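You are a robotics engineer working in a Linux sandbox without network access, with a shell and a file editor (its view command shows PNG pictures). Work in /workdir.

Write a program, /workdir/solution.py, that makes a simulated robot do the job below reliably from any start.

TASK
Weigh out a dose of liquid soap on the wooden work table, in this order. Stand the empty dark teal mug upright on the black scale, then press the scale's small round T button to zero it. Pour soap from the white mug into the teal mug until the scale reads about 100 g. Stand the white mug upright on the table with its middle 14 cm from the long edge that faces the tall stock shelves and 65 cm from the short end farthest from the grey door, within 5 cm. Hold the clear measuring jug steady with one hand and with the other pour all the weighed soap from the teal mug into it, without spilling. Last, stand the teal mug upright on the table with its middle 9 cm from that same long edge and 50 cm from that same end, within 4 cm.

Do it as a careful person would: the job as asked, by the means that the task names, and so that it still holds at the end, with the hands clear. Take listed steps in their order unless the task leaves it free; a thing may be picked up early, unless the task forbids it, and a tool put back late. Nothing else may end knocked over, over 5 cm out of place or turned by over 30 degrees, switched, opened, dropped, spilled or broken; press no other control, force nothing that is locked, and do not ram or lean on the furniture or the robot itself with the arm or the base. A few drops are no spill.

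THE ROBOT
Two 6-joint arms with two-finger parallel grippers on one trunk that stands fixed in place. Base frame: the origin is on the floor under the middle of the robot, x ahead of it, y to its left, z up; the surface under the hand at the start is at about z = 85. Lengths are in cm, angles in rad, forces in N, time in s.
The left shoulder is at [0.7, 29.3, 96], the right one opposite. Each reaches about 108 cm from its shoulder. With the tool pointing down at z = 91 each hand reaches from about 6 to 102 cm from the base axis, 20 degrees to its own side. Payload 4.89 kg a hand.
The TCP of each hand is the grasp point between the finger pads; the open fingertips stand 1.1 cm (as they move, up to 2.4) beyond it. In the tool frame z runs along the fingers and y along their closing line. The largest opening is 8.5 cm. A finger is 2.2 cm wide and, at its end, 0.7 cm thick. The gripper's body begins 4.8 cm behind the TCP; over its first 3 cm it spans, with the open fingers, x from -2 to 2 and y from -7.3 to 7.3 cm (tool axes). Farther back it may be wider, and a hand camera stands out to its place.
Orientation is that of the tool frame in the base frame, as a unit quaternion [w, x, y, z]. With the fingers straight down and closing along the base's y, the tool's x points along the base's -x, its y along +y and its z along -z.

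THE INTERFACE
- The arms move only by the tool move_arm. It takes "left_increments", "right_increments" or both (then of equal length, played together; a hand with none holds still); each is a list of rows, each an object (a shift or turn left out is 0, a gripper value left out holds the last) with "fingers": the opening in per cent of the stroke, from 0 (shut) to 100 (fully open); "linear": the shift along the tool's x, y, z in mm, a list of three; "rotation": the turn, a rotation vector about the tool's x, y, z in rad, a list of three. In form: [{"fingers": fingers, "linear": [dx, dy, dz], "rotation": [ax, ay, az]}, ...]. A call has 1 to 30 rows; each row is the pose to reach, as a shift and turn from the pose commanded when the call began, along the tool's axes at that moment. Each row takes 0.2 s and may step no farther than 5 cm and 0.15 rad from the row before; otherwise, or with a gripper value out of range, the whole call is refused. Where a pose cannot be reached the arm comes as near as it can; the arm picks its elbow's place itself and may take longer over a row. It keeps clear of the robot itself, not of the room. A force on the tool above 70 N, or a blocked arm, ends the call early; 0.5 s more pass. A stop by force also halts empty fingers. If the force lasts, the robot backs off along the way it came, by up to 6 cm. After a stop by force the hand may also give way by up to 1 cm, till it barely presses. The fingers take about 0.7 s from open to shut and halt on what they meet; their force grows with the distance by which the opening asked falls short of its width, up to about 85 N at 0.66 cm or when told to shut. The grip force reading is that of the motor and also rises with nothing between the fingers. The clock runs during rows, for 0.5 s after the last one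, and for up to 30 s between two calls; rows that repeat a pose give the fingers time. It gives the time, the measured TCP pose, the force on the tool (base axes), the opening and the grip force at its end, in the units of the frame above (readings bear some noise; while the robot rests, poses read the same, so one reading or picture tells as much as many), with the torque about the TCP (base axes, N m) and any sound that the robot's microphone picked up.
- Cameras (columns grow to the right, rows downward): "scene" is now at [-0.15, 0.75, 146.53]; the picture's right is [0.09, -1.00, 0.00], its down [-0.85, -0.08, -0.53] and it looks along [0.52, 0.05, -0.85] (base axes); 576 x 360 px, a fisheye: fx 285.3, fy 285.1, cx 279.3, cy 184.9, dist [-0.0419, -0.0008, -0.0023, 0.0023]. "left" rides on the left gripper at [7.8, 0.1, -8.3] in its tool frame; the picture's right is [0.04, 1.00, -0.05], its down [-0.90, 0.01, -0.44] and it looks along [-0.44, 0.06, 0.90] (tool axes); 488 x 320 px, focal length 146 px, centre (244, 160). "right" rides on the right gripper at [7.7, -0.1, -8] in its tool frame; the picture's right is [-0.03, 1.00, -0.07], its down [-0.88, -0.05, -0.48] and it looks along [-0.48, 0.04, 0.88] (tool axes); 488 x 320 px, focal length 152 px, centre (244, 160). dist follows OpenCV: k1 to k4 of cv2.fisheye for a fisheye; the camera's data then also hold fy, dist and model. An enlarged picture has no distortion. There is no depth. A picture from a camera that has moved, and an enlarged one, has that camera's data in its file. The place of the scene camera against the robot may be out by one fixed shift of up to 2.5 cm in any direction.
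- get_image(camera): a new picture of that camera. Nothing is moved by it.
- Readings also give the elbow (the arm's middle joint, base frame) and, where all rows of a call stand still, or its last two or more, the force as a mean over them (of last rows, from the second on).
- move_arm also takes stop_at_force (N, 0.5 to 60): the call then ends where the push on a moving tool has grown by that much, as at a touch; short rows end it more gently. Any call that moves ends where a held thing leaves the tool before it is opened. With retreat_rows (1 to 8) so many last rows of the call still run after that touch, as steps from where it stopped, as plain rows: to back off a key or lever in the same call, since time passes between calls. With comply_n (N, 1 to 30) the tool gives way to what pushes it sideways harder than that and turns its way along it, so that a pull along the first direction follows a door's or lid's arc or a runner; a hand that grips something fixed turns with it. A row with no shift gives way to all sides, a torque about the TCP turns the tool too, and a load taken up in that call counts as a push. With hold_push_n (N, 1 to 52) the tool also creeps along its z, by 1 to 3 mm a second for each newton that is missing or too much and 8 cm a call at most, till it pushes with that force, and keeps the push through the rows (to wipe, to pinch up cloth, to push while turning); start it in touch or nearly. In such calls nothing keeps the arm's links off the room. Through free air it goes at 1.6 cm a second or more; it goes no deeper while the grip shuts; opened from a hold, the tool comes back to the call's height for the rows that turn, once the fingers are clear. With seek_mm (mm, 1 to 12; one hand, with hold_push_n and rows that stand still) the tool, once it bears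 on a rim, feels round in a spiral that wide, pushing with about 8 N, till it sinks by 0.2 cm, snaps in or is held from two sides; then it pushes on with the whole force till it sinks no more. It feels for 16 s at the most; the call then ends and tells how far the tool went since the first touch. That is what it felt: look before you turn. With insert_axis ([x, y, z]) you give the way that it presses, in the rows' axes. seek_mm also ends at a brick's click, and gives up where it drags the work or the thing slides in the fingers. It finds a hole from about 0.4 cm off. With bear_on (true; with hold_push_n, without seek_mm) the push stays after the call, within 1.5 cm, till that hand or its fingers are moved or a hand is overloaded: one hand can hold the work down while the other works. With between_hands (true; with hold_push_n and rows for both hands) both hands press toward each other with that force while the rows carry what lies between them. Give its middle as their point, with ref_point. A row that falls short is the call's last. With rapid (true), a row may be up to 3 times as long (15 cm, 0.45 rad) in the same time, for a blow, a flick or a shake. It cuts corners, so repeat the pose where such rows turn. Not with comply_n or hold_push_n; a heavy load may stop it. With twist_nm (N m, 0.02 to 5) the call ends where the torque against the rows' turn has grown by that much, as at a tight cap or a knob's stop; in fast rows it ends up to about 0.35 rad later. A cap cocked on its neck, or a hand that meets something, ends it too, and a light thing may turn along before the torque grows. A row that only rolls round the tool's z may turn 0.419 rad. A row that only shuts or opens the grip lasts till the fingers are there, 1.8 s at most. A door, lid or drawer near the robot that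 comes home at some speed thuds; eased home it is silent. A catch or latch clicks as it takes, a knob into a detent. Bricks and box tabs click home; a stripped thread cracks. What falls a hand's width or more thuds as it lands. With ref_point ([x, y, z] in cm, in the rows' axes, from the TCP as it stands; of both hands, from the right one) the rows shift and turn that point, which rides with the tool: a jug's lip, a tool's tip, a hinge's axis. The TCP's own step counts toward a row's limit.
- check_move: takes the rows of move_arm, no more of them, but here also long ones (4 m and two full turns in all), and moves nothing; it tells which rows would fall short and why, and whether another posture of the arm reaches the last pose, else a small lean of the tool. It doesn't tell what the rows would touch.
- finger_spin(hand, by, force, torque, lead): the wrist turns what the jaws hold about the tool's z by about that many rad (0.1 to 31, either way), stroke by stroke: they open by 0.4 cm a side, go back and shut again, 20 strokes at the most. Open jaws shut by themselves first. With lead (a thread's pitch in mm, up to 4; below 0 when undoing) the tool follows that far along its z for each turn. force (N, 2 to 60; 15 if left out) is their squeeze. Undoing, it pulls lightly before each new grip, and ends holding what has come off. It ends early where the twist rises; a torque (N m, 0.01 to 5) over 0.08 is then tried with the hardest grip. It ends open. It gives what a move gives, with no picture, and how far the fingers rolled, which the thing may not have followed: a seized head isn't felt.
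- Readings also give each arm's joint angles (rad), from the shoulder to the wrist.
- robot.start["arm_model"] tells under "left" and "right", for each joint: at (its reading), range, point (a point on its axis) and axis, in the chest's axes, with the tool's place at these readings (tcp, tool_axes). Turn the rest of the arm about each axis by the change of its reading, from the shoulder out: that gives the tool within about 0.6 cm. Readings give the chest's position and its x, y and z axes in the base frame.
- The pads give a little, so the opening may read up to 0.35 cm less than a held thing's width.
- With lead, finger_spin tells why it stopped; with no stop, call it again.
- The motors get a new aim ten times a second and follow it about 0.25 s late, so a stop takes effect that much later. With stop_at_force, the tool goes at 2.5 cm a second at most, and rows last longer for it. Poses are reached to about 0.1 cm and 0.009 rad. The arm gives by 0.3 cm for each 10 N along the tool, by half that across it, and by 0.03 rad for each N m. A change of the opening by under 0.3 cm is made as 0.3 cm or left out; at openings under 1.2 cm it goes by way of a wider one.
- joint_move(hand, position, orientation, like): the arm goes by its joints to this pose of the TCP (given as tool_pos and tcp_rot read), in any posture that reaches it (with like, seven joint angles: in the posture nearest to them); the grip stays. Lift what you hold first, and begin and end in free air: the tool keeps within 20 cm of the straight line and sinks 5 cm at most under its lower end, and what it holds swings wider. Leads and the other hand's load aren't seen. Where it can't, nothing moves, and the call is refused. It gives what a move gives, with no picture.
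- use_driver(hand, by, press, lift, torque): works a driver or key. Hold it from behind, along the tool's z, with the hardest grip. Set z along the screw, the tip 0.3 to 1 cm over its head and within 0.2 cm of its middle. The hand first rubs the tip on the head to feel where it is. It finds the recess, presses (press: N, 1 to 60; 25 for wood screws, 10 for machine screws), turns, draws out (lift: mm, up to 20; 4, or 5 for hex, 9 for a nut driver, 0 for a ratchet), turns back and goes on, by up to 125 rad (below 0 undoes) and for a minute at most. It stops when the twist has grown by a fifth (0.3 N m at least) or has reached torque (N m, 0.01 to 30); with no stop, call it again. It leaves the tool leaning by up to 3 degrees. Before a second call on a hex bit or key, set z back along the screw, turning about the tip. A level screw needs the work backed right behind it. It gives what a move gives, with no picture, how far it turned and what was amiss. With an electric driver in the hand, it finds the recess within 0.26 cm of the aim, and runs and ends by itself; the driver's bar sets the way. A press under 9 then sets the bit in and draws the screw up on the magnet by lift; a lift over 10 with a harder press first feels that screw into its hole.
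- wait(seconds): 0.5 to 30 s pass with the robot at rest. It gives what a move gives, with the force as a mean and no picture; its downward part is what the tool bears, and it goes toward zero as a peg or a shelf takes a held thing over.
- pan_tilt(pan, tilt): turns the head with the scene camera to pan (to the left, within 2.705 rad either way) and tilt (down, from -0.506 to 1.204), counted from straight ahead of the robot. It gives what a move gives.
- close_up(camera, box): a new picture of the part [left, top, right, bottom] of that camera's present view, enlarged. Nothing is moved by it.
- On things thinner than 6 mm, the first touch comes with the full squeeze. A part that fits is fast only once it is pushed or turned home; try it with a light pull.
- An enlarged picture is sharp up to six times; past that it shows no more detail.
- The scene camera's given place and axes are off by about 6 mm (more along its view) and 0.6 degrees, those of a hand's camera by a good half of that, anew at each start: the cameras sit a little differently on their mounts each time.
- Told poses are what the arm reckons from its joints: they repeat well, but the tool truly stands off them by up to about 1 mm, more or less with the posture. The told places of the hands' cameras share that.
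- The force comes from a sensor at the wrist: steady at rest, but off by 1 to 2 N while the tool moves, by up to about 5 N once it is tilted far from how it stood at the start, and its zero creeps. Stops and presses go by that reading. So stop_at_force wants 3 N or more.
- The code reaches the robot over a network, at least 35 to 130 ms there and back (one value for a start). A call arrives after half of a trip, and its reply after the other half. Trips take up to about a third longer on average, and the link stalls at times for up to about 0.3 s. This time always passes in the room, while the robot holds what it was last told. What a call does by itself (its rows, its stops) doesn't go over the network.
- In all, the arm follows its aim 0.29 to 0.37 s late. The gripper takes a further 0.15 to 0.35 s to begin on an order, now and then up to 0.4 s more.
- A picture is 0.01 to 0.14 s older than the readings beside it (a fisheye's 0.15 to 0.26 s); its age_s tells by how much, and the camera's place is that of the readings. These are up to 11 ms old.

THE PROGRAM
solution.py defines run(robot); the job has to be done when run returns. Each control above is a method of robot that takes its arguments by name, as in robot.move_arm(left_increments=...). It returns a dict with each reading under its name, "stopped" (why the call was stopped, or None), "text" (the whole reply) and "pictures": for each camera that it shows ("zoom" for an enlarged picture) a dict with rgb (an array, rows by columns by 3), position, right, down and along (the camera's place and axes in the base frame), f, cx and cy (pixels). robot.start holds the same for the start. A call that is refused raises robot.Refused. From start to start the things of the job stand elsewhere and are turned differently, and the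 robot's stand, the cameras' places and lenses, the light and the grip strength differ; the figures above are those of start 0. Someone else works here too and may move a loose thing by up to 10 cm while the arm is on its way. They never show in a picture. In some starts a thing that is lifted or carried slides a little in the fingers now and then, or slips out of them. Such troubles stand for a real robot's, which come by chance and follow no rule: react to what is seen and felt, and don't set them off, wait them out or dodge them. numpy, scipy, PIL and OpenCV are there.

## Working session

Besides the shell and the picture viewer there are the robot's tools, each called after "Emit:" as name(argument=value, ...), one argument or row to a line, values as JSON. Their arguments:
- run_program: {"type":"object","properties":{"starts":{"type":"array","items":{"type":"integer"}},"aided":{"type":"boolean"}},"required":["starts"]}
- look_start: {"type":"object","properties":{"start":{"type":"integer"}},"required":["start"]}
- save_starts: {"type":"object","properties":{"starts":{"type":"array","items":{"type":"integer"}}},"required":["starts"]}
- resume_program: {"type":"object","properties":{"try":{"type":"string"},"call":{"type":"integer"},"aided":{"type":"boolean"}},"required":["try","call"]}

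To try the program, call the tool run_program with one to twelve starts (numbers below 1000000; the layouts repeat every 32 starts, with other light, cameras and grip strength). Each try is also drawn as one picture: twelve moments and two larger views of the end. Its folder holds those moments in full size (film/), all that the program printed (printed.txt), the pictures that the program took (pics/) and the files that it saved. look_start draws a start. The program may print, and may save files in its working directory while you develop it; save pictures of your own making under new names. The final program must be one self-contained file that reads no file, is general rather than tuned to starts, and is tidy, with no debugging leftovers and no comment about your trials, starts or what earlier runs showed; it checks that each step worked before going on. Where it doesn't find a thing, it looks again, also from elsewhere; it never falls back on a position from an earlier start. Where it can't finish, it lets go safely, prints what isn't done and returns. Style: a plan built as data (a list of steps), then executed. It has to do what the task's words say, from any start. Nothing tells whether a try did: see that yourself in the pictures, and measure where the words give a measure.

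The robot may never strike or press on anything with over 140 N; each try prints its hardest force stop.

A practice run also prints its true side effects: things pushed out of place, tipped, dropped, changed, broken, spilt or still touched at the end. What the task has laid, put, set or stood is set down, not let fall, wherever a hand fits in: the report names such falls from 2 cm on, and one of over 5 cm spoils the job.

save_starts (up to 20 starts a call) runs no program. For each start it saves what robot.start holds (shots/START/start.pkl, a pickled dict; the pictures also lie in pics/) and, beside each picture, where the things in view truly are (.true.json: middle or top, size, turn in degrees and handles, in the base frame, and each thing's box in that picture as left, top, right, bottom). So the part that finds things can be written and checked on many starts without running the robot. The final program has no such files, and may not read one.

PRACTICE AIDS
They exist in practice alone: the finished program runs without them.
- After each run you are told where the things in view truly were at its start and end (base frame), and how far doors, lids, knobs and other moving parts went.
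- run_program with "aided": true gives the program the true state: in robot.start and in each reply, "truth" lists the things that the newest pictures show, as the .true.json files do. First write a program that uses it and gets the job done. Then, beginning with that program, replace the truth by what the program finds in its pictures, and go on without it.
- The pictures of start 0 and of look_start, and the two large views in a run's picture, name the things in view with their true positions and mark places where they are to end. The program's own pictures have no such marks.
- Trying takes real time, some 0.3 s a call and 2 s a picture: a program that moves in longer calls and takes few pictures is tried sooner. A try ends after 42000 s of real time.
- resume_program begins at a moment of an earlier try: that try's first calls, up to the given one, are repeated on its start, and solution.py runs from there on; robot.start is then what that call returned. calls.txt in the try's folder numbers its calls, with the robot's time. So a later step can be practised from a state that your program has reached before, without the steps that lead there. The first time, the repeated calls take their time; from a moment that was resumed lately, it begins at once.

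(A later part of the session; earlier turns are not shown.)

```bash
cd /workdir && ls dev dev/parts runs | head -100 && wc -l dev/parts/* && cat dev/parts/00_head.py dev/parts/10_geometry.py dev/parts/20_view.py
```

```text
dev:
build.sh
ed.py
exp
font.txt
glyph2.py
glyph3.py
glyphs.py
ink.pkl
lib.py
logsheet.py
parts
sheet.py
shim.py
summ.py
survey.pkl
t_col.py
t_find.py
t_mug.py
t_plan.py
t_read.py
t_rim.py
truth.py

dev/parts:
00_head.py
10_geometry.py
20_view.py
30_find.py
34_font.py
35_read.py
40_arm.py
50_body.py
60_bench.py
70_choose.py
80_job.py
90_plan.py

runs:
002_start1
003_start0
004_start0
005_start0
006_start0
007_start1
007_start2
007_start3
007_start4
007_start5
007_start6
007_start7
007_start8
008_start0
008_start1
009_start0
009_start10
009_start2
009_start3
009_start4
009_start5
009_start6
009_start7
009_start8
009_start9
   36 dev/parts/00_head.py
  103 dev/parts/10_geometry.py
  110 dev/parts/20_view.py
  326 dev/parts/30_find.py
   22 dev/parts/34_font.py
   38 dev/parts/35_read.py
  137 dev/parts/40_arm.py
   89 dev/parts/50_body.py
  102 dev/parts/60_bench.py
  126 dev/parts/70_choose.py
  362 dev/parts/80_job.py
   62 dev/parts/90_plan.py
 1513 total
"""Weigh out 100 g of liquid soap and pour it into the measuring jug.

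Lengths are in cm, in the base frame. Angles are in rad unless written with DEG.
A pose is a 4x4 matrix; most helpers also take whole arrays of angles or poses.
The job is the list PLAN at the end of the file.
"""
import itertools
import math
from dataclasses import dataclass

import cv2
import numpy as np
from scipy import optimize
from scipy.spatial.distance import cdist
from scipy.spatial.transform import Rotation

DEG = math.pi / 180
UP = np.array([0.0, 0.0, 1.0])
HANDS = ("left", "right")
OTHER = {"left": "right", "right": "left"}

# Shapes of the things. A mug's or the jug's place is the middle of its rim.
MUG_HEIGHT, MUG_DEPTH, MUG_RIM, MUG_BORE, MUG_FOOT = 9.8, 9.5, 3.65, 3.38, 3.05
JUG_HEIGHT, JUG_RIM, JUG_FOOT, JUG_SPOUT = 14.5, 5.9, 4.9, 7.2
# The scale's frame lies in the middle of its top, with x along the line of digits.
SCALE_SIZE, SCALE_HEIGHT = (16.8, 21.9), 1.8
PAN = np.array([0.0, 1.8, 0.0])
BUTTON = np.array([5.5, -8.6, 0.25])
DISPLAY, DISPLAY_SIZE = np.array([0.0, -8.55, 0.1]), (6.0, 2.4)
TABLE_TOP, TABLE_WIDTH = 85.0, 70.0


class Trouble(Exception):
    """A step cannot be finished."""


# ---------------------------------------------------------------- geometry

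def vec(*parts):
    return np.stack(np.broadcast_arrays(*parts), -1).astype(float)


def heading(yaw):
    return vec(np.cos(yaw), np.sin(yaw), 0)


def wrap(angle):
    return (angle + math.pi) % (2 * math.pi) - math.pi


def length(vectors):
    return np.linalg.norm(vectors, axis=-1)


def apart(a, b):
    """Distance in the horizontal plane."""
    return length((a - b)[..., :2])


def shift(offset):
    offset = np.asarray(offset, float)
    pose = np.tile(np.eye(4), offset.shape[:-1] + (1, 1))
    pose[..., :3, 3] = offset
    return pose


def turn(axis, angle):
    i, j = {"x": (1, 2), "y": (2, 0), "z": (0, 1)}[axis]
    pose = np.tile(np.eye(4), np.shape(angle) + (1, 1))
    pose[..., i, i] = pose[..., j, j] = np.cos(angle)
    pose[..., j, i] = np.sin(angle)
    pose[..., i, j] = -np.sin(angle)
    return pose


def place(pose, points):
    """Points given in the frame of a pose, in the frame outside it."""
    points = np.asarray(points, float)
    flat = points.reshape(-1, 3) @ np.swapaxes(pose[..., :3, :3], -1, -2) + pose[..., None, :3, 3]
    return flat.reshape(pose.shape[:-2] + points.shape)


def place_each(poses, outlines):
    """Like place, with an outline of its own for each pose."""
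    return outlines @ np.swapaxes(poses[..., None, :3, :3], -1, -2) + poses[..., None, None, :3, 3]


def origin(pose):
    return pose[..., :3, 3]


def yaw_of(pose):
    return np.arctan2(pose[..., 1, 0], pose[..., 0, 0])


def rotvec(pose):
    return Rotation.from_matrix(pose[..., :3, :3]).as_rotvec()


LEVEL_TOOL = np.array([[0.0, 0, 1, 0], [0, -1, 0, 0], [1, 0, 0, 0], [0, 0, 0, 1]])


def tool_pose(point, yaw, pitch, roll=0.0):
    """Fingers toward yaw, pitched down; without roll the camera is on top."""
    return shift(point) @ turn("z", yaw) @ turn("y", pitch) @ LEVEL_TOOL @ turn("z", roll)


def blend(a, b, share):
    """The pose that lies a share of the way from a to b."""
    share = np.asarray(share, float)[..., None]
    pose = shift(a[..., :3, 3] + share * (b[..., :3, 3] - a[..., :3, 3]))
    pose[..., :3, :3] = a[..., :3, :3] @ Rotation.from_rotvec(share * rotvec(np.linalg.inv(a) @ b)).as_matrix()
    return pose


def paced(path, step, swing):
    """Rows along a path, at most step cm and swing rad apart, easing in and out."""
    moves = np.linalg.inv(path[:-1]) @ path[1:]
    effort = np.hypot(length(moves[:, :3, 3]) / step, length(rotvec(moves)) / swing) + 1e-9
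    marks = np.concatenate([[0], np.cumsum(effort)])
    for count in itertools.count(1):
        rows = np.arange(1, count + 1)
        speeds = np.minimum(1, np.minimum(rows, rows[::-1]) / 3)
        if speeds.sum() >= marks[-1]:
            break
    where = np.interp(np.cumsum(speeds) / speeds.sum() * marks[-1], marks, np.arange(len(path)))
    index = np.minimum(where.astype(int), len(path) - 2)
    return blend(path[index], path[index + 1], where - index)


def grid(*ranges):
    """All combinations of the values, one combination a row."""
    return np.stack(np.meshgrid(*ranges, indexing="ij"), -1).reshape(-1, len(ranges)).astype(float)


def around(middle, reach, step):
    return middle + np.arange(-reach, reach + step / 2, step)


# ---------------------------------------------------------------- pictures

def sample(image, pixels):
    """Bilinear values of an image at an array of (column, row); zero outside it."""
    flat = np.clip(pixels, -9, 9999).reshape(-1, 2).astype(np.float32)
    sheet = np.pad(flat, ((0, -len(flat) % 1024), (0, 0))).reshape(-1, 1024, 2)
    values = cv2.remap(image, sheet, None, cv2.INTER_LINEAR).reshape((-1,) + image.shape[2:])
    return values[:len(flat)].reshape(pixels.shape[:-1] + image.shape[2:])


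def blur(image, sigma):
    return cv2.GaussianBlur(image, (0, 0), float(sigma))


class View:
    """One picture with its camera; correction is added to the camera's told place."""

    def __init__(self, picture, correction=0.0):
        self.picture = picture
        self.eye = np.asarray(picture["position"], float) + correction
        self.axes = np.array([picture["right"], picture["down"], picture["along"]], float)
        self.image = np.asarray(picture["rgb"], np.float32)
        self.size = np.array(self.image.shape[1::-1])
        self.tones = np.log(blur(self.image, 0.9) + 20)
        self.fields = {}

    def project(self, points):
        lens = self.picture
        local = (points - self.eye) @ self.axes.T
        if lens.get("model") == "fisheye":
            radius = length(local[..., :2]) + 1e-9
            angle = np.arctan2(radius, local[..., 2])
            factor = angle * np.polyval(list(lens["dist"])[::-1] + [1], angle ** 2) / radius
        else:
            factor = 1 / np.maximum(local[..., 2], 1e-3)
        focal = [lens["f"], lens.get("fy", lens["f"])]
        return local[..., :2] * factor[..., None] * focal + [lens["cx"] - 0.5, lens["cy"] - 0.5]

    def shows(self, points):
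        pixels = self.project(points)
        return ((pixels > 1) & (pixels < self.size - 2)).all(-1)

    def pixels_per_cm(self, point):
        return length(self.project(point + self.axes[0]) - self.project(point))

    def tone(self, points):
        """Log of red, green and blue at the points."""
        return sample(self.tones, self.project(points))

    def hue(self, points):
        """Log ratios red/green and green/blue at the points."""
        return -np.diff(self.tone(points), axis=-1)

    def field(self, sigma, signed):
        """Edge directions, each as long as the edge is distinct, smeared over sigma pixels.

        A signed field points to the brighter side; the other holds doubled angles.
        """
        key = (round(2 * math.log2(np.clip(sigma, 0.7, 16))), signed)
        if key not in self.fields:
            down, right = np.gradient(self.tones, axis=(0, 1))
            if signed:
                field = np.dstack([right[..., 0], down[..., 0]])
                field /= length(field)[..., None] + 0.05
            else:
                field = np.dstack([(right ** 2 - down ** 2).sum(-1), (2 * right * down).sum(-1)])
                strength = np.sqrt((right ** 2 + down ** 2).sum(-1))[..., None]
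                field /= (strength + 0.035) ** 2
            self.fields[key] = blur(field, 2 ** (key[0] / 2))
        return self.fields[key]

    def match(self, outline, slack, signed=False):
        """How well an outline (..., segments, 2, 3) lies on edges, give or take slack cm.

        A signed outline has the brighter side on its left, seen from the camera.
        """
        ends = self.project(outline)
        run = ends[..., 1, :] - ends[..., 0, :]
        x, y = np.moveaxis(run / (length(run)[..., None] + 1e-9), -1, 0)
        expected = vec(y, -x) if signed else vec(y * y - x * x, -2 * x * y)
        sigma = slack * self.pixels_per_cm(outline.reshape(-1, 3).mean(0))
        found = sample(self.field(sigma, signed), ends.mean(-2))
        return (found * expected).sum(-1).mean(-1)


def segments(points):
    """The pieces of a chain of points."""
    return np.stack([points[..., :-1, :], points[..., 1:, :]], -2)


def chain(corners, pieces):
    corners = np.asarray(corners, float)
    return np.concatenate([segments(np.linspace(a, b, pieces + 1)) for a, b in zip(corners, corners[1:])])


def ring(radius, height, pieces=32, start=0.0, span=2 * math.pi):
    return segments(np.reshape(radius, (-1, 1)) * heading(start + np.linspace(0, span, pieces + 1)) + height * UP)


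def climb(score, start, steps, slacks):
    """Refine parameters by maximising score(parameters, slack) with less and less slack."""
    best, steps = np.asarray(start, float), np.asarray(steps, float)
    simplex = np.vstack([np.zeros(len(best)), np.eye(len(best))])
    for slack in slacks:
        result = optimize.minimize(lambda x: -score(best + x * steps * slack, slack), simplex[0], method="Nelder-Mead",
                                   options={"initial_simplex": simplex, "xatol": 0.05, "fatol": 1e-4})
        best = best + result.x * steps * slack
    return best, -result.fun
```

```bash
cd /workdir && cat dev/parts/30_find.py
```

```text
# ---------------------------------------------------------------- finding things

def mean_match(views, outline, slack, signed=False):
    return np.mean([view.match(outline, slack, signed) for view in views], 0)


def peaks(spots, merit, count):
    """The best spots, at least 3 cm from each other."""
    best = []
    for _ in range(count):
        best.append(spots[merit.argmax()])
        merit = np.where(apart(spots, best[-1]) < 3, -1, merit)
    return best


def camera_correction(shots):
    """The error of a hand camera's told place (tool axes), from (view, tool pose) pairs of the open pads."""
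    pad = chain([(-1.1, 4.38, -2.4), (-1.1, 4.38, 1.1), (1.1, 4.38, 1.1), (1.1, 4.38, -2.4)], 10)
    pads = np.concatenate([pad, pad[:, ::-1] * [1, -1, 1]])

    def score(errors, slack):
        return np.mean([view.match(place(tool, pads - errors[..., None, None, :]), slack, True)
                        for view, tool in shots], 0)

    trials = grid(*[around(0, 1.35, 0.15)] * 3)
    return climb(score, trials[score(trials, 0.15).argmax()], [1, 1, 1], (0.12, 0.06))


def table_pose(x, y, z, yaw):
    """The table's frame: origin at its near corner on the shelves' side, x along the long edge."""
    return shift(vec(x, y, z)) @ turn("z", yaw)


# Blur makes the bright table top look a little wider than it is.
TABLE_SIDE = chain([(90, 0.5, -0.2), (1, 0.5, -0.2)], 60)


def find_table(views):
    """The table's frame and the quality of the fit, from views that look down on its near end."""
    side, end = TABLE_SIDE, chain([(0, -1, -0.2), (0, -55, -0.2)], 40)

    def wooden(edge, inward, poses):
        points = edge.mean(1)
        contrast = [np.clip(view.tone(place(poses, points + inward)) - view.tone(place(poses, points - inward)),
                            -0.6, 0.6)[..., 0].mean(-1) for view in views]
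        return np.mean(contrast, 0) + mean_match(views, place(poses, edge), 1.0, True)

    trials = grid([30], around(15, 30, 1), [TABLE_TOP], around(0, 15, 1) * DEG)
    _, y, z, yaw = trials[wooden(side, [0, -2, 0], table_pose(*trials.T)).argmax()]
    trials = np.array([(30 + run, y + run * math.tan(yaw), z, yaw) for run in around(3, 17, 0.5)])
    first = trials[wooden(end, [2, 0, 0], table_pose(*trials.T)).argmax()]
    both = np.concatenate([side, end])
    best, quality = climb(lambda p, slack: mean_match(views, place(table_pose(*p), both), slack, True),
                          first, [1, 1, 1, 0.02], (1.2, 0.6, 0.3))
    return table_pose(*best), quality


def rectangle(size, pieces, trim=0.0):
    """An anticlockwise outline about the origin, without the last trim cm of each side."""
    corners = np.array([(-1, -1, 0), (1, -1, 0), (1, 1, 0), (-1, 1, 0), (-1, -1, 0)]) * vec(*size, 0) / 2
    return np.concatenate([chain([a + np.sign(b - a) * trim, b - np.sign(b - a) * trim], pieces)
                           for a, b in zip(corners, corners[1:])])


DISPLAY_OUTLINE = rectangle(DISPLAY_SIZE, 7, 0.2) + DISPLAY


def scale_outline(scale, eye):
    """The display and those edges of the scale's top that hide their own shadow, in the scale's frame."""
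    edges = rectangle(SCALE_SIZE, 14, 2.0)[:, ::-1]
    outward = np.cross(UP, edges[:, 1] - edges[:, 0])
    sight = place(np.linalg.inv(scale), eye) - edges[:, 0]
    facing = (outward * sight).sum(-1) / (length(outward) * length(sight))
    return np.concatenate([edges[facing < 0.1], DISPLAY_OUTLINE])


def fit_scale(views, guess, reach):
    """The scale's frame near a guess, and the quality of the fit."""
    def pose(p):
        return guess @ shift(vec(p[..., 0], p[..., 1], 0)) @ turn("z", p[..., 2])

    def score(p, slack):
        return np.mean([view.match(place(pose(p), scale_outline(guess, view.eye)), slack, True) for view in views], 0)

    trials = grid(around(0, reach, 1), around(0, reach, 1), around(0, min(4 * reach, 40), 4) * DEG)
    best, quality = climb(score, trials[score(trials, 0.7).argmax()], [1, 1, 0.1], (0.6, 0.3, 0.12))
    return pose(best), quality


def table_spots(table, step, height, far=85):
    """Points at a height over the near part of the table."""
    return place(table, grid(np.arange(2, far, step), -np.arange(2, TABLE_WIDTH - 12, step), [height]))


def refine_scale(view, guess):
    """The frame of the scale close to a hand camera, its height included, and the quality of the fit."""
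    def pose(p):
        return guess @ shift(p[..., :3]) @ turn("z", p[..., 3])

    def score(p, slack):
        return view.match(place(pose(p), scale_outline(guess, view.eye)), slack, True) - 0.02 * p[..., 2] ** 2

    best, quality = climb(score, [0, 0, 0, 0], [1, 1, 1, 0.1], (0.5, 0.25, 0.1))
    return pose(best), quality


def find_scale(views, table):
    spots = table_spots(table, 1.5, SCALE_HEIGHT)
    patch = grid(around(0, 7, 2), around(0, 8, 2), [0])
    darkness = sum(view.tone(spots[:, None] + patch).max(-1).mean(-1) + 9 * ~view.shows(spots[:, None] + patch).all(-1)
                   for view in views)
    guess = table @ turn("z", math.pi)
    guess[:3, 3] = spots[darkness.argmin()]
    return fit_scale(views, guess, 7)


FLANK_PIECES = 26


def cup_outline(pose, eye, rims, foot, height):
    """Rim, flanks and the visible foot of a tapered cup whose rim lies at pose, seen from eye."""
    local = place(np.linalg.inv(pose), eye)
    distance, slope = length(local[..., :2]), (rims[0] - foot) / height
    half = np.arccos(np.clip((rims[0] + slope * local[..., 2]) / (distance + 1e-9), -1, 0.999))[..., None]
    toward = np.arctan2(local[..., 1], local[..., 0])[..., None]
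    depths = np.linspace(0.5, height - 0.3, 11)
    parts = [segments(heading(toward + side * half) * (rims[0] - slope * depths)[:, None] - depths[:, None] * UP)
             for side in (-1, 1)]
    parts.append(segments(foot * heading(toward + half * np.linspace(-1, 1, 7)) - height * UP))
    rings = np.concatenate([ring(radius, 0, 48 // len(rims)) for radius in rims])
    parts.append(np.broadcast_to(rings, pose.shape[:-2] + rings.shape))
    return place_each(pose, np.concatenate(parts, -3))


def mug_outline(pose, eye):
    return cup_outline(pose, eye, (MUG_RIM, MUG_BORE), MUG_FOOT, MUG_HEIGHT)


def mug_match(views, pose, slack):
    """How well a mug at each pose fits the views; seen from straight above only its rim counts."""
    merits = []
    for view in views:
        flanks, rim = np.split(mug_outline(pose, view.eye), [FLANK_PIECES], -3)
        sight = view.eye - origin(pose)
        share = np.clip((length(sight[..., :2]) - MUG_RIM) / length(sight) - 0.1, 0, 0.35)
        merits.append(share * view.match(flanks, slack) + (1 - share) * view.match(rim, slack))
    return np.mean(merits, 0)


def wood_hue(view, table):
    spots = table_spots(table, 2, 0)
    spots = spots[view.shows(spots)]
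    hues = view.hue(spots)
    warm = (hues.min(-1) > 0.05) & (view.tone(spots)[:, 0] > 4.5)
    return np.median(hues[warm], 0) if warm.any() else np.array([0.25, 0.25])


def mug_colour(view, name, rims, wood):
    """The share of a mug, upright at these places, that has the named mug's colour."""
    body = np.concatenate([ring(2.4, -depth, 8)[:, 0] for depth in (0, 2, 4, 6)])
    points = rims[..., None, :] + body
    red_green, green_blue = np.moveaxis(view.hue(points) - wood, -1, 0)
    if name == "teal":
        alike = (red_green < -0.4) & (green_blue > -0.45)
    else:
        alike = (red_green > -0.4) & (red_green < 0.08) & (green_blue > -0.45) & (green_blue < 0.05)
        alike &= view.tone(points)[..., 1] > 4.2
    return (alike & view.shows(points)).mean(-1)


def find_mug(views, name, table, spots):
    """The best of these places for an upright mug, refined, and the quality of the fit."""
    woods = [wood_hue(view, table) for view in views]

    def colour(rims):
        shares = [mug_colour(view, name, rims, wood) for view, wood in zip(views, woods)]
        return np.minimum(np.mean(shares, 0) / 0.5, 1) ** 2

    spots = spots[colour(spots) >= 0.3 * colour(spots).max()]
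    found = []
    for first in peaks(spots, mug_match(views, shift(spots), 0.35) * colour(spots), 4):
        flat, quality = climb(lambda p, slack: mug_match(views, shift(first + vec(*p, 0)), slack),
                              [0, 0], [1, 1], (0.3, 0.1))
        rim = first + vec(*flat, 0)
        found.append((rim, quality * colour(rim)))
    return max(found, key=lambda item: item[1])


MUG_LIP = np.concatenate([ring(MUG_RIM, 0, 40), ring(MUG_BORE, 0, 40)])


def inner_ring(depth):
    """The outline of a level inside a mug."""
    depth = np.clip(depth, 1.5, MUG_DEPTH)[..., None, None, None]
    return ring(1, 0) * (MUG_BORE - (MUG_RIM - MUG_FOOT) * depth / MUG_HEIGHT) - depth * UP


def fit_held(view, mug, upright):
    """The pose of a mug in the jaws, near the pose mug, and the quality of the fit.

    The jaws close along the pose's y. Only in an upright mug the floor or the soap's edge shows the lean.
    """
    def pose(p):
        return mug @ shift(p[..., :3]) @ turn("y", p[..., 3] * upright)

    def score(p, slack):
        level = view.match(place_each(pose(p), inner_ring(p[..., 4])), slack)
        return view.match(place(pose(p), MUG_LIP), slack) + 0.5 * upright * level - 0.3 * p[..., 3] ** 2

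    trials = grid(around(0, 2.1, 0.3), around(0, 0.6, 0.3), around(-0.6, 2.4, 0.3), [0], [0])
    first = trials[view.match(place(pose(trials), MUG_LIP), 0.15).argmax()]
    trials = first + grid([0], [0], [0], around(0, 30, 1.5) * DEG, np.arange(1.5, MUG_DEPTH, 0.3))
    best, _ = climb(score, trials[score(trials, 0.12).argmax()], [1, 1, 1, 0.15, 3], (0.12, 0.05))
    return pose(best), view.match(place(pose(best), MUG_LIP), 0.05)


def soap_level(view, mug):
    """How high the soap stands in an upright mug in the jaws."""
    depths = np.arange(1.5, MUG_DEPTH, 0.1)
    distinct = view.match(place(mug, inner_ring(depths)), 0.05)
    return MUG_DEPTH - depths[np.argmax(distinct > 0.7 * distinct.max())]


HANDLE_EDGE = [(6.2, 0, -1.0), (8.3, 0, -0.9), (9.2, 0, -2.0), (9.3, 0, -4.0), (9.1, 0, -7.0), (8.8, 0, -10.0)]


def jug_body(pose, eye):
    return cup_outline(pose, eye, (JUG_RIM,), JUG_FOOT, JUG_HEIGHT)


def jug_marks(pose, eye):
    """The outline of the rim with its spout and of the handle, which points along the pose's x."""
    angles = np.linspace(-math.pi, math.pi, 61)
    rim = segments(heading(angles + math.pi) * (JUG_RIM + (JUG_SPOUT - JUG_RIM) * np.exp(-(angles / 0.3) ** 2))[:, None])
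    spine = chain(HANDLE_EDGE, 3)
    along = spine[:, 1] - spine[:, 0]
    thin = np.cross(along / length(along)[:, None], [0, 1, 0]) * 0.6
    wide = np.array([0, 1.05, 0])
    normal = np.cross(along, place(np.linalg.inv(pose), eye)[..., None, :] - spine.mean(1))
    a, b = (normal * thin).sum(-1, keepdims=True), (normal * wide).sum(-1, keepdims=True)
    bulge = ((a * thin + b * wide) / (np.hypot(a, b) + 1e-9))[..., None, :]
    rim = np.broadcast_to(rim, pose.shape[:-2] + rim.shape)
    return place_each(pose, np.concatenate([rim, spine + bulge, spine - bulge], -3))


def spot_jug(views, spots):
    """The likeliest two of these places for the jug's rim."""
    return peaks(spots, np.mean([view.match(jug_body(shift(spots), view.eye), 0.45) for view in views], 0), 2)


def fit_jug(views, rim):
    """The jug's frame (at its rim, x toward the handle) near a place, and the quality of the fit."""
    def pose(p):
        return shift(rim + vec(p[..., 0], p[..., 1], 0)) @ turn("z", p[..., 2])

    def score(p, slack):
        return np.mean([view.match(jug_marks(pose(p), view.eye), slack)
                        + 0.4 * view.match(jug_body(pose(p), view.eye)[..., :FLANK_PIECES, :, :], slack) for view in views], 0) / 1.4

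    trials = grid(around(0, 1.2, 0.4), around(0, 1.2, 0.4), np.arange(-180, 180, 4) * DEG)
    best, quality = climb(score, trials[score(trials, 0.25).argmax()], [1, 1, 0.15], (0.25, 0.12))
    return pose(best), quality


def head_correction(view, table, scale, rims):
    """The error of the scene camera's told place, from things that the hand cameras have located."""
    edges = np.concatenate([place(scale, scale_outline(scale, view.eye)), place(table, TABLE_SIDE[::2] * [1, 0.4, 1])])

    def score(errors, slack):
        moved = errors[..., None, None, :]
        return (2 * view.match(edges - moved, slack, True)
                + sum(view.match(mug_outline(shift(rim), view.eye) - moved, slack) for rim in rims)
                - 0.002 * (errors ** 2).sum(-1))

    trials = grid(around(0, 5, 0.5), around(0, 5, 0.5), around(0, 3, 1.5))
    return climb(score, trials[score(trials, 0.5).argmax()], [1, 1, 2], (0.5, 0.25, 0.15))


def posts(pose, rows):
    """Upright cylinders (x, y, radius, bottom, top) given in the frame of a pose, in the base frame."""
    rows = np.array(rows, float)
    rows[:, :2] = place(pose, rows[:, :3] * [1, 1, 0])[:, :2]
    rows[:, 3:] += pose[2, 3]
    return rows


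def find_softener(views, table):
    """The bulk of the tall water softener, found by its white base plate."""
    spots = place(table, grid(np.arange(10, 85, 1.5), -np.arange(25, TABLE_WIDTH - 6, 1.5), [1]))
    patch = spots[:, None] + grid(around(0, 5, 2), around(0, 8, 2), [0])
    whiteness = sum(view.tone(patch).min(-1).mean(-1) for view in views)
    guess = table.copy()
    guess[:3, 3] = spots[whiteness.argmax()]

    def pose(p):
        return guess @ shift(vec(p[..., 0], p[..., 1], 0)) @ turn("z", p[..., 2])

    trials = grid(around(0, 5, 0.7), around(0, 6, 0.7), around(0, 36, 3) * DEG)
    merit = mean_match(views, place(pose(trials), rectangle((14, 22), 8, 1)), 0.6)
    bulk = [(0, -5.3, 3.2, 0, 24), (0, -5.3, 5.2, 22, 33), (0, 1, 2.2, 19, 23), (0, 4.2, 2.8, 19, 24), (0, 6, 2, 16, 22)]
    return posts(pose(trials[merit.argmax()]), bulk), merit.max()


def find_vivid(views, table, red_green, green_blue, girth, levels, radius, height):
    """The bulk of a small red or orange thing, found by ranges of its hue against the wood's."""
    spots = table_spots(table, 0.8, 0)
    body, air = (np.concatenate([ring(size, level, 8)[:, 0] for level in levels]) for size in (girth, girth + 3.5))
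    points = spots[:, None] + np.array([body, air])[:, None]
    low, high = np.transpose([red_green, green_blue])
    shares = []
    for view in views:
        offset = view.hue(points) - wood_hue(view, table)
        shares.append((((offset > low) & (offset < high)).all(-1) & view.shows(points)).mean(-1))
    inside, outside = np.moveaxis(shares, 1, 0)
    merit = np.mean(np.sqrt(np.maximum(inside - outside, 0)), 0) ** 2
    return posts(shift(spots[merit.argmax()]), [(0, 0, radius, 0, height)]), merit.max()


def find_bystanders(views, table):
    """The bulk of the softener, the cream jar and the shampoo bottle, which the arms have to avoid."""
    found = [find_softener(views, table),
             find_vivid(views, table, (0.45, 2.5), (-0.5, -0.08), 2.2, [4.6], 3.2, 5.8),
             find_vivid(views, table, (0.22, 2.5), (-0.05, 1.5), 0.9, [1.5, 3, 4.5, 5.5], 2.4, 9.5)]
    return np.concatenate([np.empty((0, 5))] + [bulk for bulk, quality in found if quality > 0.1])
```

```bash
cd /workdir && cat dev/parts/34_font.py dev/parts/35_read.py dev/parts/40_arm.py dev/parts/50_body.py dev/parts/60_bench.py
```

```text
# The display's type, 0.12 cm a mark: ten digits, each ten marks wide, and the "g".
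TYPE = """
...............................................................................................................
..+###++.....++++.....++#+++....++++#+.......+##+..++##++#+....+++++...++++++++...+####+....+###++.............
.+######+...+###+....+######+..+##++##+.....+###+..+###++++...######+..+++++###..+##++##+..+######+............
.+#+..##+..+++##+....+#+..+##..+#+..+##.....####+..+#+.......+##..+++.......+##..##+..+##..##+..+#+............
.##+..+##.....+#+.....+...+##...+...+##....+#+##+..+#+.......##+............##+..##+..+##.+##+..+##...+##+++#+.
+##+..+##.....+#+.........+##.......+#+...+#+.##+..##+++++..+##+.+.........+#+...+#+..+#+.+##+..+##+.+##++###+.
+##+..+##+....+#+........+##+....++##+....##..##+..#######+.+######++.....+##.....+####+...##+..+##+.##+..+##+.
+##+..+##+....+#+.......+##+.....+###+...+#+..##+..+++.++##++###++##+.....##+....+##++##+..+##++###++##+...##+.
+##+..+##+....+#+......+##+........++#+.+##..+##+........##++##+..+##+...+##.....##+..+##+..+##++##++##....##+.
.##+..+##.....+#+.....+##+...........##++########+.......##++##+..+##+...+#+....+##+...##+......+##.+##+...##+.
.+#+..+##.....+#+....+##.......##...+##+++++++###+.+#+..+##+.##+..+##....##+....+##+..+##+.++...+##.+##+..+##+.
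.+##++##+..+++###++.+###+++++..+#+++###.......##+..###++###..+##++##+...+##+.....###++###..+##++##+..+##++###+.
..+####+...+#######++########+..++###++.......+#+...+####+....+####+....+##.......+#####+...+####+...+####+##+.
....++............+...+..+..+......+..................++........++..................+++.......++.......+...##+.
.....................................................................................................++...+##+.
.....................................................................................................+##++##+..
......................................................................................................++###+...
"""


def lettering(grams):
    """The ink of the display (20 by 50) when it shows this weight."""
    glyphs = np.array([[".+#".index(mark) for mark in row] for row in TYPE.split()], np.float32)
    minus = np.zeros((len(glyphs), 6), np.float32)
    minus[8:10, 1:5] = 2
    signs = [minus if sign == "-" else glyphs[:, 10 * int(sign):10 * int(sign) + 10] for sign in str(grams)]
    text = np.hstack(signs + [0 * minus[:, 1:], glyphs[:, 100:]])
    size = min(1, 42.5 / text.shape[1])
    centring = [[size, 0, 24.5 - size * (text.shape[1] - 1) / 2], [0, size, 9.5 - size * 8.5]]
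    return cv2.warpAffine(text, np.array(centring), (50, 20))


def standardised(images):
    flat = np.reshape(images, (len(images), -1))
    flat = flat - flat.mean(-1, keepdims=True)
    return flat / (length(flat)[:, None] + 1e-9)


WEIGHTS = np.arange(-99, 400)
LETTERINGS = standardised([lettering(grams)[1:-1, 1:-1] for grams in WEIGHTS])


def read_display(view, scale):
    """The weight that the display shows, and how alike the lettering is (1 at best)."""
    def score(p, slack):
        return view.match(place(scale @ shift(vec(p[..., 0], p[..., 1], 0)), DISPLAY_OUTLINE), slack, True)

    trials = grid(around(0, 1.5, 0.25), around(0, 1.5, 0.25))
    offset, _ = climb(score, trials[score(trials, 0.2).argmax()], [1, 1], (0.1,))
    x, y = np.meshgrid(np.linspace(-3.1, 3.1, 156), np.linspace(1.3, -1.3, 66))
    grey = sample(view.image, view.project(place(scale, DISPLAY + vec(x + offset[0], y + offset[1], 0)))).mean(-1)
    paper = cv2.morphologyEx(grey, cv2.MORPH_CLOSE, np.ones((19, 19)))
    ink = cv2.blur(1 - (grey + 5) / (paper + 5), (3, 3))
    crops = [ink[4 + down::3, 4 + right::3][:18, :48] for down in range(7) for right in range(7)]
    likeness = (standardised(crops) @ LETTERINGS.T).max(0)
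    return int(WEIGHTS[likeness.argmax()]), likeness.max()


# ---------------------------------------------------------------- the arms

# The right arm; the left one is its mirror image. A ball is (x, y, z, radius).
SHOULDER = np.array([6.0, -42.0, 96.0])
UPPER_ARM, FOREARM, WRIST_SIDE, WRIST_LINK, HAND_LENGTH = 42.5, 39.2, 13.4, 10.0, 24.2
JOINT_LOW = np.array([-2.96, -1.65, 0.15, -1.15, 0.2, -3.04])
JOINT_HIGH = np.array([2.96, 1.95, 2.86, 4.76, 2.9, 3.04])
MIRROR = np.diag([1.0, -1.0, 1.0, 1.0])
UPPER_ARM_BALLS = np.array([(0, 13.8, z, 5.5) for z in (14, 21, 28, 35)] + [(0, 13.8, UPPER_ARM, 7)])
FOREARM_BALLS = np.array([(0, 0.7, 0, 6.5)] + [(0, 0.7, z, 4.5) for z in (8, 14, 20, 26, 32)] + [(0, -1, FOREARM, 5)])
WRIST_BALLS = np.array([(0, -6.5, 0, 4.3), (-2, 0, 0, 5), (4, 0, 0, 4.3)])
HAND_BALLS = np.array([(0, 0, -26, 5), (0, 0, -21, 4.3), (0, 0, -17, 4.3), (0, 0, -13, 4.3), (0, 0, -9, 4.2),
                       (-4, 0, -12, 2), (8.3, 0, -9.3, 2.4), (5, 0, -10.5, 1.8)]
                      + [(0, side * y, z, radius) for side in (-1, 1)
                         for y, z, radius in ((5, -7, 2.4), (5.4, -4, 2), (4.6, -1.5, 1.3), (4.4, 0.5, 1.3))])
MUG_BALLS = np.array([(0, 0, -MUG_HEIGHT / 2, MUG_RIM)] + [(*point, 0.6) for depth in (0.5, MUG_HEIGHT - 0.5)
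                                                          for point in ring(3.2, -depth, 8)[:, 0]])
TRUNK = (-5, 0, 12, 0, 160)
CLEARANCE, LOW_CLUTTER = 0.6, 2.0


def sided(hand, pose):
    return MIRROR @ pose @ MIRROR if hand == "left" else pose


def link_frames(joints):
    """The frames of the right arm's upper arm, forearm, wrist and tool."""
    swing, lean, bend, nod, wag, roll = np.moveaxis(joints, -1, 0)
    upper = shift(SHOULDER) @ turn("z", swing) @ turn("y", lean)
    fore = upper @ shift(UPPER_ARM * UP) @ turn("y", bend)
    wrist = fore @ shift([0, WRIST_SIDE, FOREARM]) @ turn("y", -nod)
    flange = wrist @ shift([WRIST_LINK, 0, 0]) @ turn("x", math.pi / 2 - wag) @ turn("z", -roll)
    return upper, fore, wrist, flange @ turn("y", math.pi) @ shift(HAND_LENGTH * UP)


def solve_arm(hand, tool):
    """The joint angles for a tool pose, elbow up. Out of reach the elbow is straight, beyond its limit."""
    flange = sided(hand, tool) @ shift(-HAND_LENGTH * UP) @ turn("y", math.pi)
    x, y, z = np.moveaxis(origin(flange) - SHOULDER, -1, 0)
    out = np.sqrt(np.maximum(x * x + y * y - WRIST_SIDE ** 2, 0))
    swing = np.arctan2(y, x) - np.arctan2(WRIST_SIDE, out)
    local = turn("z", -swing) @ flange
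    wag, slope = np.arccos(np.clip(-local[..., 1, 2], -1, 1)), np.arctan2(local[..., 0, 2], local[..., 2, 2])
    roll = -yaw_of(turn("x", wag - math.pi / 2) @ turn("y", -slope) @ local)
    out, z = out - WRIST_LINK * np.cos(slope), z + WRIST_LINK * np.sin(slope)
    bend = np.arccos(np.clip((out * out + z * z - UPPER_ARM ** 2 - FOREARM ** 2) / (2 * UPPER_ARM * FOREARM), -1, 1))
    lean = np.arctan2(out, z) - np.arctan2(FOREARM * np.sin(bend), UPPER_ARM + FOREARM * np.cos(bend))
    middle = (JOINT_LOW[3] + JOINT_HIGH[3]) / 2
    return vec(swing, lean, bend, middle + wrap(lean + bend - slope - middle), wag, roll)


def balls_at(pose, balls):
    centres = place(pose, balls[:, :3])
    return np.concatenate([centres, np.broadcast_to(balls[:, 3:], centres.shape[:-1] + (1,))], -1)


def arm_balls(hand, tool, grip=None):
    """Balls that cover the arm, the wrist, the hand and, if there is a grip, the mug."""
    upper, fore, wrist, _ = link_frames(solve_arm(hand, tool))
    side = MIRROR if hand == "left" else np.eye(4)
    arm = np.concatenate([balls_at(side @ upper, UPPER_ARM_BALLS), balls_at(side @ fore, FOREARM_BALLS)], -2)
    mug = [] if grip is None else [balls_at(tool @ np.linalg.inv(grip), MUG_BALLS)]
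    return [arm, balls_at(side @ wrist, WRIST_BALLS), balls_at(tool, HAND_BALLS)] + mug


def gap_between(balls, others):
    """The least gap between each set of balls and one other set."""
    gaps = (cdist(balls[..., :3].reshape(-1, 3), others[:, :3]) - others[:, 3]).min(-1)
    return (gaps.reshape(balls.shape[:-1]) - balls[..., 3]).min(-1)


def unease(room, needed=CLEARANCE):
    """The cost of coming this close to something."""
    return np.where(room >= needed, np.exp(-room / 1.5), np.inf)


@dataclass
class Space:
    """What one arm has to keep clear of: the table top, upright cylinders and balls."""
    hand: str
    top: float
    posts: np.ndarray
    balls: np.ndarray

    def room(self, tools, grip):
        """For each tool pose the gaps to all obstacles; 0.05 rad to a joint's limit count as 1 cm."""
        parts = arm_balls(self.hand, tools, grip)
        balls, arm, hand = np.concatenate(parts, -2), parts[0], parts[2]
        z, radius = balls[..., 2, None], balls[..., 3, None]
        beside = cdist(balls[..., :2].reshape(-1, 2), self.posts[:, :2]).reshape(z.shape[:-1] + (-1,)) - self.posts[:, 2]
        beyond = np.maximum(z - self.posts[:, 4], self.posts[:, 3] - z)
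        to_posts = (np.hypot(np.maximum(beside, 0), np.maximum(beyond, 0)) - radius).min(-2)
        to_table = (hand[..., 2] - hand[..., 3]).min(-1) - self.top - LOW_CLUTTER
        front, arm = hand[..., 3:, None, :], arm[..., None, :, :]
        to_itself = (length((front - arm)[..., :3]) - (front + arm)[..., 3]).min((-1, -2))
        joints = solve_arm(self.hand, tools)
        to_limits = 20 * np.minimum(joints - JOINT_LOW, JOINT_HIGH - joints)
        return np.concatenate([to_posts, vec(to_table, to_itself, gap_between(balls, self.balls)), to_limits], -1)

    def cost(self, paths, grip=None, given_ends=False):
        """How tight each path of tool poses is; infinite where it cannot be gone."""
        room = self.room(paths, grip)
        needed = np.minimum(CLEARANCE, room[:, [0, -1]].min(1) - 0.2) if given_ends else CLEARANCE
        jumps = np.abs(np.diff(solve_arm(self.hand, paths), axis=1)).max((1, 2))
        return np.where(jumps < 0.9, unease(room.min(1), needed).sum(-1), np.inf)

    def route(self, start, end, grip=None):
        """A clear path of tool poses, or None. With a grip it keeps the mug upright."""
        paths = swings(self.hand, start, end) if grip is None else carries(self.hand, start, end, grip)
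        travel = length(np.diff(origin(paths @ shift(-10 * UP)), axis=1)).sum(-1)
        costs = self.cost(paths, grip, True) + 0.002 * travel
        return paths[costs.argmin()] if np.isfinite(costs.min()) else None


def detours(start, end, swerves):
    """Curves from one list of values to another that bulge by each of the swerves."""
    time = np.linspace(0, 1, 30)[:, None]
    return start + (end - start) * time * time * (3 - 2 * time) + np.sin(math.pi * time) * swerves[:, None]


def swings(hand, start, end):
    swerves = grid([0, -0.25, -0.5, 0.2], [0, -0.1, -0.2, -0.35, -0.5], [0, -0.3], [0], [0], [0])
    swerves[:, 3] = swerves[:, 1] + swerves[:, 2]
    return sided(hand, link_frames(detours(solve_arm(hand, start), solve_arm(hand, end), swerves))[3])


def carries(hand, start, end, grip):
    """The hand turns that way round which keeps the wrist's roll off its stop."""
    tools = np.array([start, end])
    mugs = tools @ np.linalg.inv(grip)
    arm_yaws = solve_arm(hand, tools)[:, 0] * (-1 if hand == "left" else 1)
    ends = np.column_stack([origin(mugs), arm_yaws + (yaw_of(mugs) - arm_yaws) % (2 * math.pi)])
    swerves = grid([0, -10, 10], [0, -10, 10], [0, 4, 8, 14, 20], [0, -0.35, 0.35])
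    curves = detours(*ends, swerves)
    return shift(curves[..., :3]) @ turn("z", curves[..., 3]) @ grip


# ---------------------------------------------------------------- the robot

# A pace is (cm, rad) a row.
BRISK, STEADY, GENTLE, CREEP = (3.6, 0.12), (2.0, 0.08), (0.9, 0.05), (0.25, 0.02)
OPEN, ON_MUG, ON_HANDLE, SHUT = 100, 60, 18, 0


class Body:
    """The robot's controls in terms of tool poses and views."""

    def __init__(self, robot):
        self.robot = robot
        self.readings = dict(robot.start)
        self.aims = {hand: self.tool(hand) for hand in HANDS}
        self.corrections = {camera: np.zeros(3) for camera in HANDS + ("scene",)}
        self.scene = robot.start["pictures"]["scene"]

    def call(self, control, **arguments):
        try:
            reply = getattr(self.robot, control)(**arguments)
        except self.robot.Refused as refusal:
            raise Trouble(f"{control} was refused: {refusal}") from refusal
        self.readings.update(reply)
        return reply

    def tool(self, hand):
        pose = shift(self.readings[f"{hand}_tool_pos"])
        pose[:3, :3] = Rotation.from_quat(np.roll(self.readings[f"{hand}_tcp_rot"], -1)).as_matrix()
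        return pose

    def opening(self, hand):
        return self.readings[f"{hand}_gripper_width"]

    def is_at(self, hand, pose, distance=1.0, angle=0.06):
        miss = np.linalg.inv(pose) @ self.tool(hand)
        return length(origin(miss)) < distance and length(rotvec(miss)) < angle

    def play(self, hand, rows, **options):
        """Move through tool poses, one a row; tells whether the last was reached."""
        for part in np.array_split(rows, math.ceil(len(rows) / 30)):
            increments = [{"linear": (10 * origin(step)).tolist(), "rotation": rotvec(step).tolist()}
                          for step in np.linalg.inv(self.aims[hand]) @ part]
            stopped = self.call("move_arm", **{f"{hand}_increments": increments}, **options)["stopped"]
            exact = not stopped and self.is_at(hand, part[-1], 0.2, 0.015)
            self.aims[hand] = part[-1] if exact else self.tool(hand)
            if stopped or not self.is_at(hand, part[-1]):
                return False
        return True

    def follow(self, hand, path, pace, **options):
        path = np.concatenate([[self.aims[hand]], np.reshape(path, (-1, 4, 4))])
        return self.play(hand, paced(path, *pace), **options)

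    def go(self, hand, path, pace, **options):
        if not self.follow(hand, path, pace, **options):
            raise Trouble(f"the {hand} hand did not get there: {self.readings['stopped'] or 'it fell short'}")

    def touch(self, hand, pose, force):
        """Creep toward a pose till something pushes back; tells whether something did."""
        self.follow(hand, pose, CREEP, stop_at_force=force)
        return bool(self.readings["stopped"])

    def set_fingers(self, hand, opening):
        self.call("move_arm", **{f"{hand}_increments": [{"fingers": opening}] * 3})

    def wait(self, seconds):
        self.call("wait", seconds=seconds)

    def view(self, camera, picture):
        axes = self.tool(camera)[:3, :3] if camera in HANDS else np.eye(3)
        return View(picture, axes @ self.corrections[camera])

    def look(self, camera):
        return self.view(camera, self.call("get_image", camera=camera)["pictures"][camera])

    def aim_head(self, pan, tilt):
        self.call("pan_tilt", pan=pan, tilt=tilt)
        self.wait(0.5)
        self.scene = self.look("scene").picture

    def look_at(self, camera, point, radius):
        """An enlarged view of what lies within a radius of the point."""
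        whole = self.look(camera) if camera in HANDS else self.view(camera, self.scene)
        middle = np.clip(whole.project(point), 10, whole.size - 10)
        half = max(radius * whole.pixels_per_cm(point), 10)
        box = np.clip([middle - half, middle + half], 0, whole.size).astype(int).ravel().tolist()
        return self.view(camera, self.call("close_up", camera=camera, box=box)["pictures"]["zoom"])


# ---------------------------------------------------------------- keeping track of the things

MUGS = ("teal", "white")
LABEL = {"scale": "scale", "jug": "measuring jug", "teal": "teal mug", "white": "white mug"}
BULK = {"scale": [(x, y, 4.2, -SCALE_HEIGHT, 0) for x in (-4.4, 4.4) for y in (-7, 0, 7)],
        "jug": [(0, 0, 6.1, -JUG_HEIGHT, 0), (-5.6, 0, 1.8, -3, 0), (8.2, 0, 1.9, -12, 0)],
        **{name: [(0, 0, 3.7, -MUG_HEIGHT, 0)] for name in MUGS}}
LEAST_QUALITY = {"scale": 0.3, "jug": 0.24, "teal": 0.33, "white": 0.33}
# The hands rest at these poses, beside the work and looking at it.
REST = {"left": tool_pose([50, 38, 124], -60 * DEG, 50 * DEG), "right": tool_pose([42, -40, 128], 50 * DEG, 50 * DEG)}
LOOKOUTS = [{"left": tool_pose([80, 30, 122], -60 * DEG, 50 * DEG), "right": tool_pose([72, -36, 131], 50 * DEG, 50 * DEG)},
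            {"left": tool_pose([62, 16, 124], -55 * DEG, 60 * DEG), "right": tool_pose([55, -12, 128], 60 * DEG, 60 * DEG)}]


class Bench:
    """Where the table and the things on it were last seen."""

    def __init__(self, body):
        self.body = body
        self.table = shift(TABLE_TOP * UP)
        self.poses = {}
        self.bystanders = np.empty((0, 5))
        self.lookouts = itertools.cycle(LOOKOUTS)

    def where(self, name):
        return origin(self.poses[name])

    def obstacles(self, ignore=()):
        things = [posts(pose, BULK[name]) for name, pose in self.poses.items() if name not in ignore]
        return np.concatenate([[TRUNK], self.bystanders] + things)

    def overview(self):
        return self.body.look_at("scene", place(self.table, [30, -28, 5]), 44)

    def spots(self, name, height, near):
        spots = table_spots(self.table, 0.7, height)
        return spots[apart(spots, self.where(name)) < 13] if near else spots

    def find(self, name, views, near):
        if name == "scale":
            return fit_scale(views, self.poses[name], 11) if near else find_scale(views, self.table)
        if name == "jug":
            fits = [fit_jug(views if near else [self.body.look_at("scene", rim - 6 * UP, 16)], rim)
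                    for rim in spot_jug(views, self.spots(name, JUG_HEIGHT, near))]
            return max(fits, key=lambda fit: fit[1])
        spots = self.spots(name, MUG_HEIGHT, near)
        on_scale = np.abs(place(np.linalg.inv(self.poses["scale"]), spots)[:, :2]) < np.array(SCALE_SIZE) / 2
        rim, quality = find_mug(views, name, self.table, spots + on_scale.all(-1)[:, None] * SCALE_HEIGHT * UP)
        return shift(rim), quality

    def locate(self, name, views, near=True, closely=False):
        """Look for a thing, near its last place or anywhere; tells whether it was seen.

        A place that views from afar only confirm is kept, since it may come from a closer look.
        """
        pose, quality = self.find(name, views, near)
        if quality < LEAST_QUALITY[name]:
            return False
        marks = [(0, 0, 0), (9, 0, 0)]
        if closely or name not in self.poses or apart(place(pose, marks), place(self.poses[name], marks)).max() > 1:
            self.poses[name] = pose
        return True

    def survey(self, views):
        """Find everything from the hand cameras' views, and set the scene camera right by them."""
        table, quality = find_table(views)
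        if quality < 0.35:
            raise Trouble("the table's edges are not to be seen")
        self.table, self.poses = table, {}
        for name in ("scale",) + MUGS:
            if not self.locate(name, views, False):
                raise Trouble(f"the {LABEL[name]} is not to be seen")
        close = [self.body.look_at(hand, self.where("scale"), 22) for hand in HANDS]
        self.poses["scale"], _ = fit_scale(close, self.poses["scale"], 2)
        correction, _ = head_correction(self.overview(), table, self.poses["scale"], [self.where(name) for name in MUGS])
        self.body.corrections["scene"] += correction
        overview = self.overview()
        self.bystanders = find_bystanders(views + [overview], table)
        if not (self.locate("jug", [overview], False) or self.locate("jug", views, False)):
            raise Trouble(f"the {LABEL['jug']} is not to be seen")

    def glance(self, name, hands=()):
        """Look for a thing near its last place with the scene camera and these hands' cameras."""
        views = [self.body.look_at("scene", self.where(name), 22)] + [self.body.look(hand) for hand in hands]
        views = [view for view in views if view.shows(self.where(name))]
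        return any(self.locate(name, some) for some in [views] + [[view] for view in views if len(views) > 1])

    def inspect_mug(self, name, hand):
        """Measure a mug's place with the camera of a hand that is close to it."""
        if not (self.locate(name, [self.body.look(hand)], closely=True) or self.glance(name, [OTHER[hand]])):
            raise Trouble(f"the {LABEL[name]} does not stand where it should")

    def weight(self):
        """What the scale's display reads."""
        scale = self.poses["scale"]
        for camera in ("scene",) + HANDS:
            grams, likeness = read_display(self.body.look_at(camera, place(scale, DISPLAY), 14), scale)
            if likeness > 0.8:
                return grams
        raise Trouble("the scale's display cannot be read")
```

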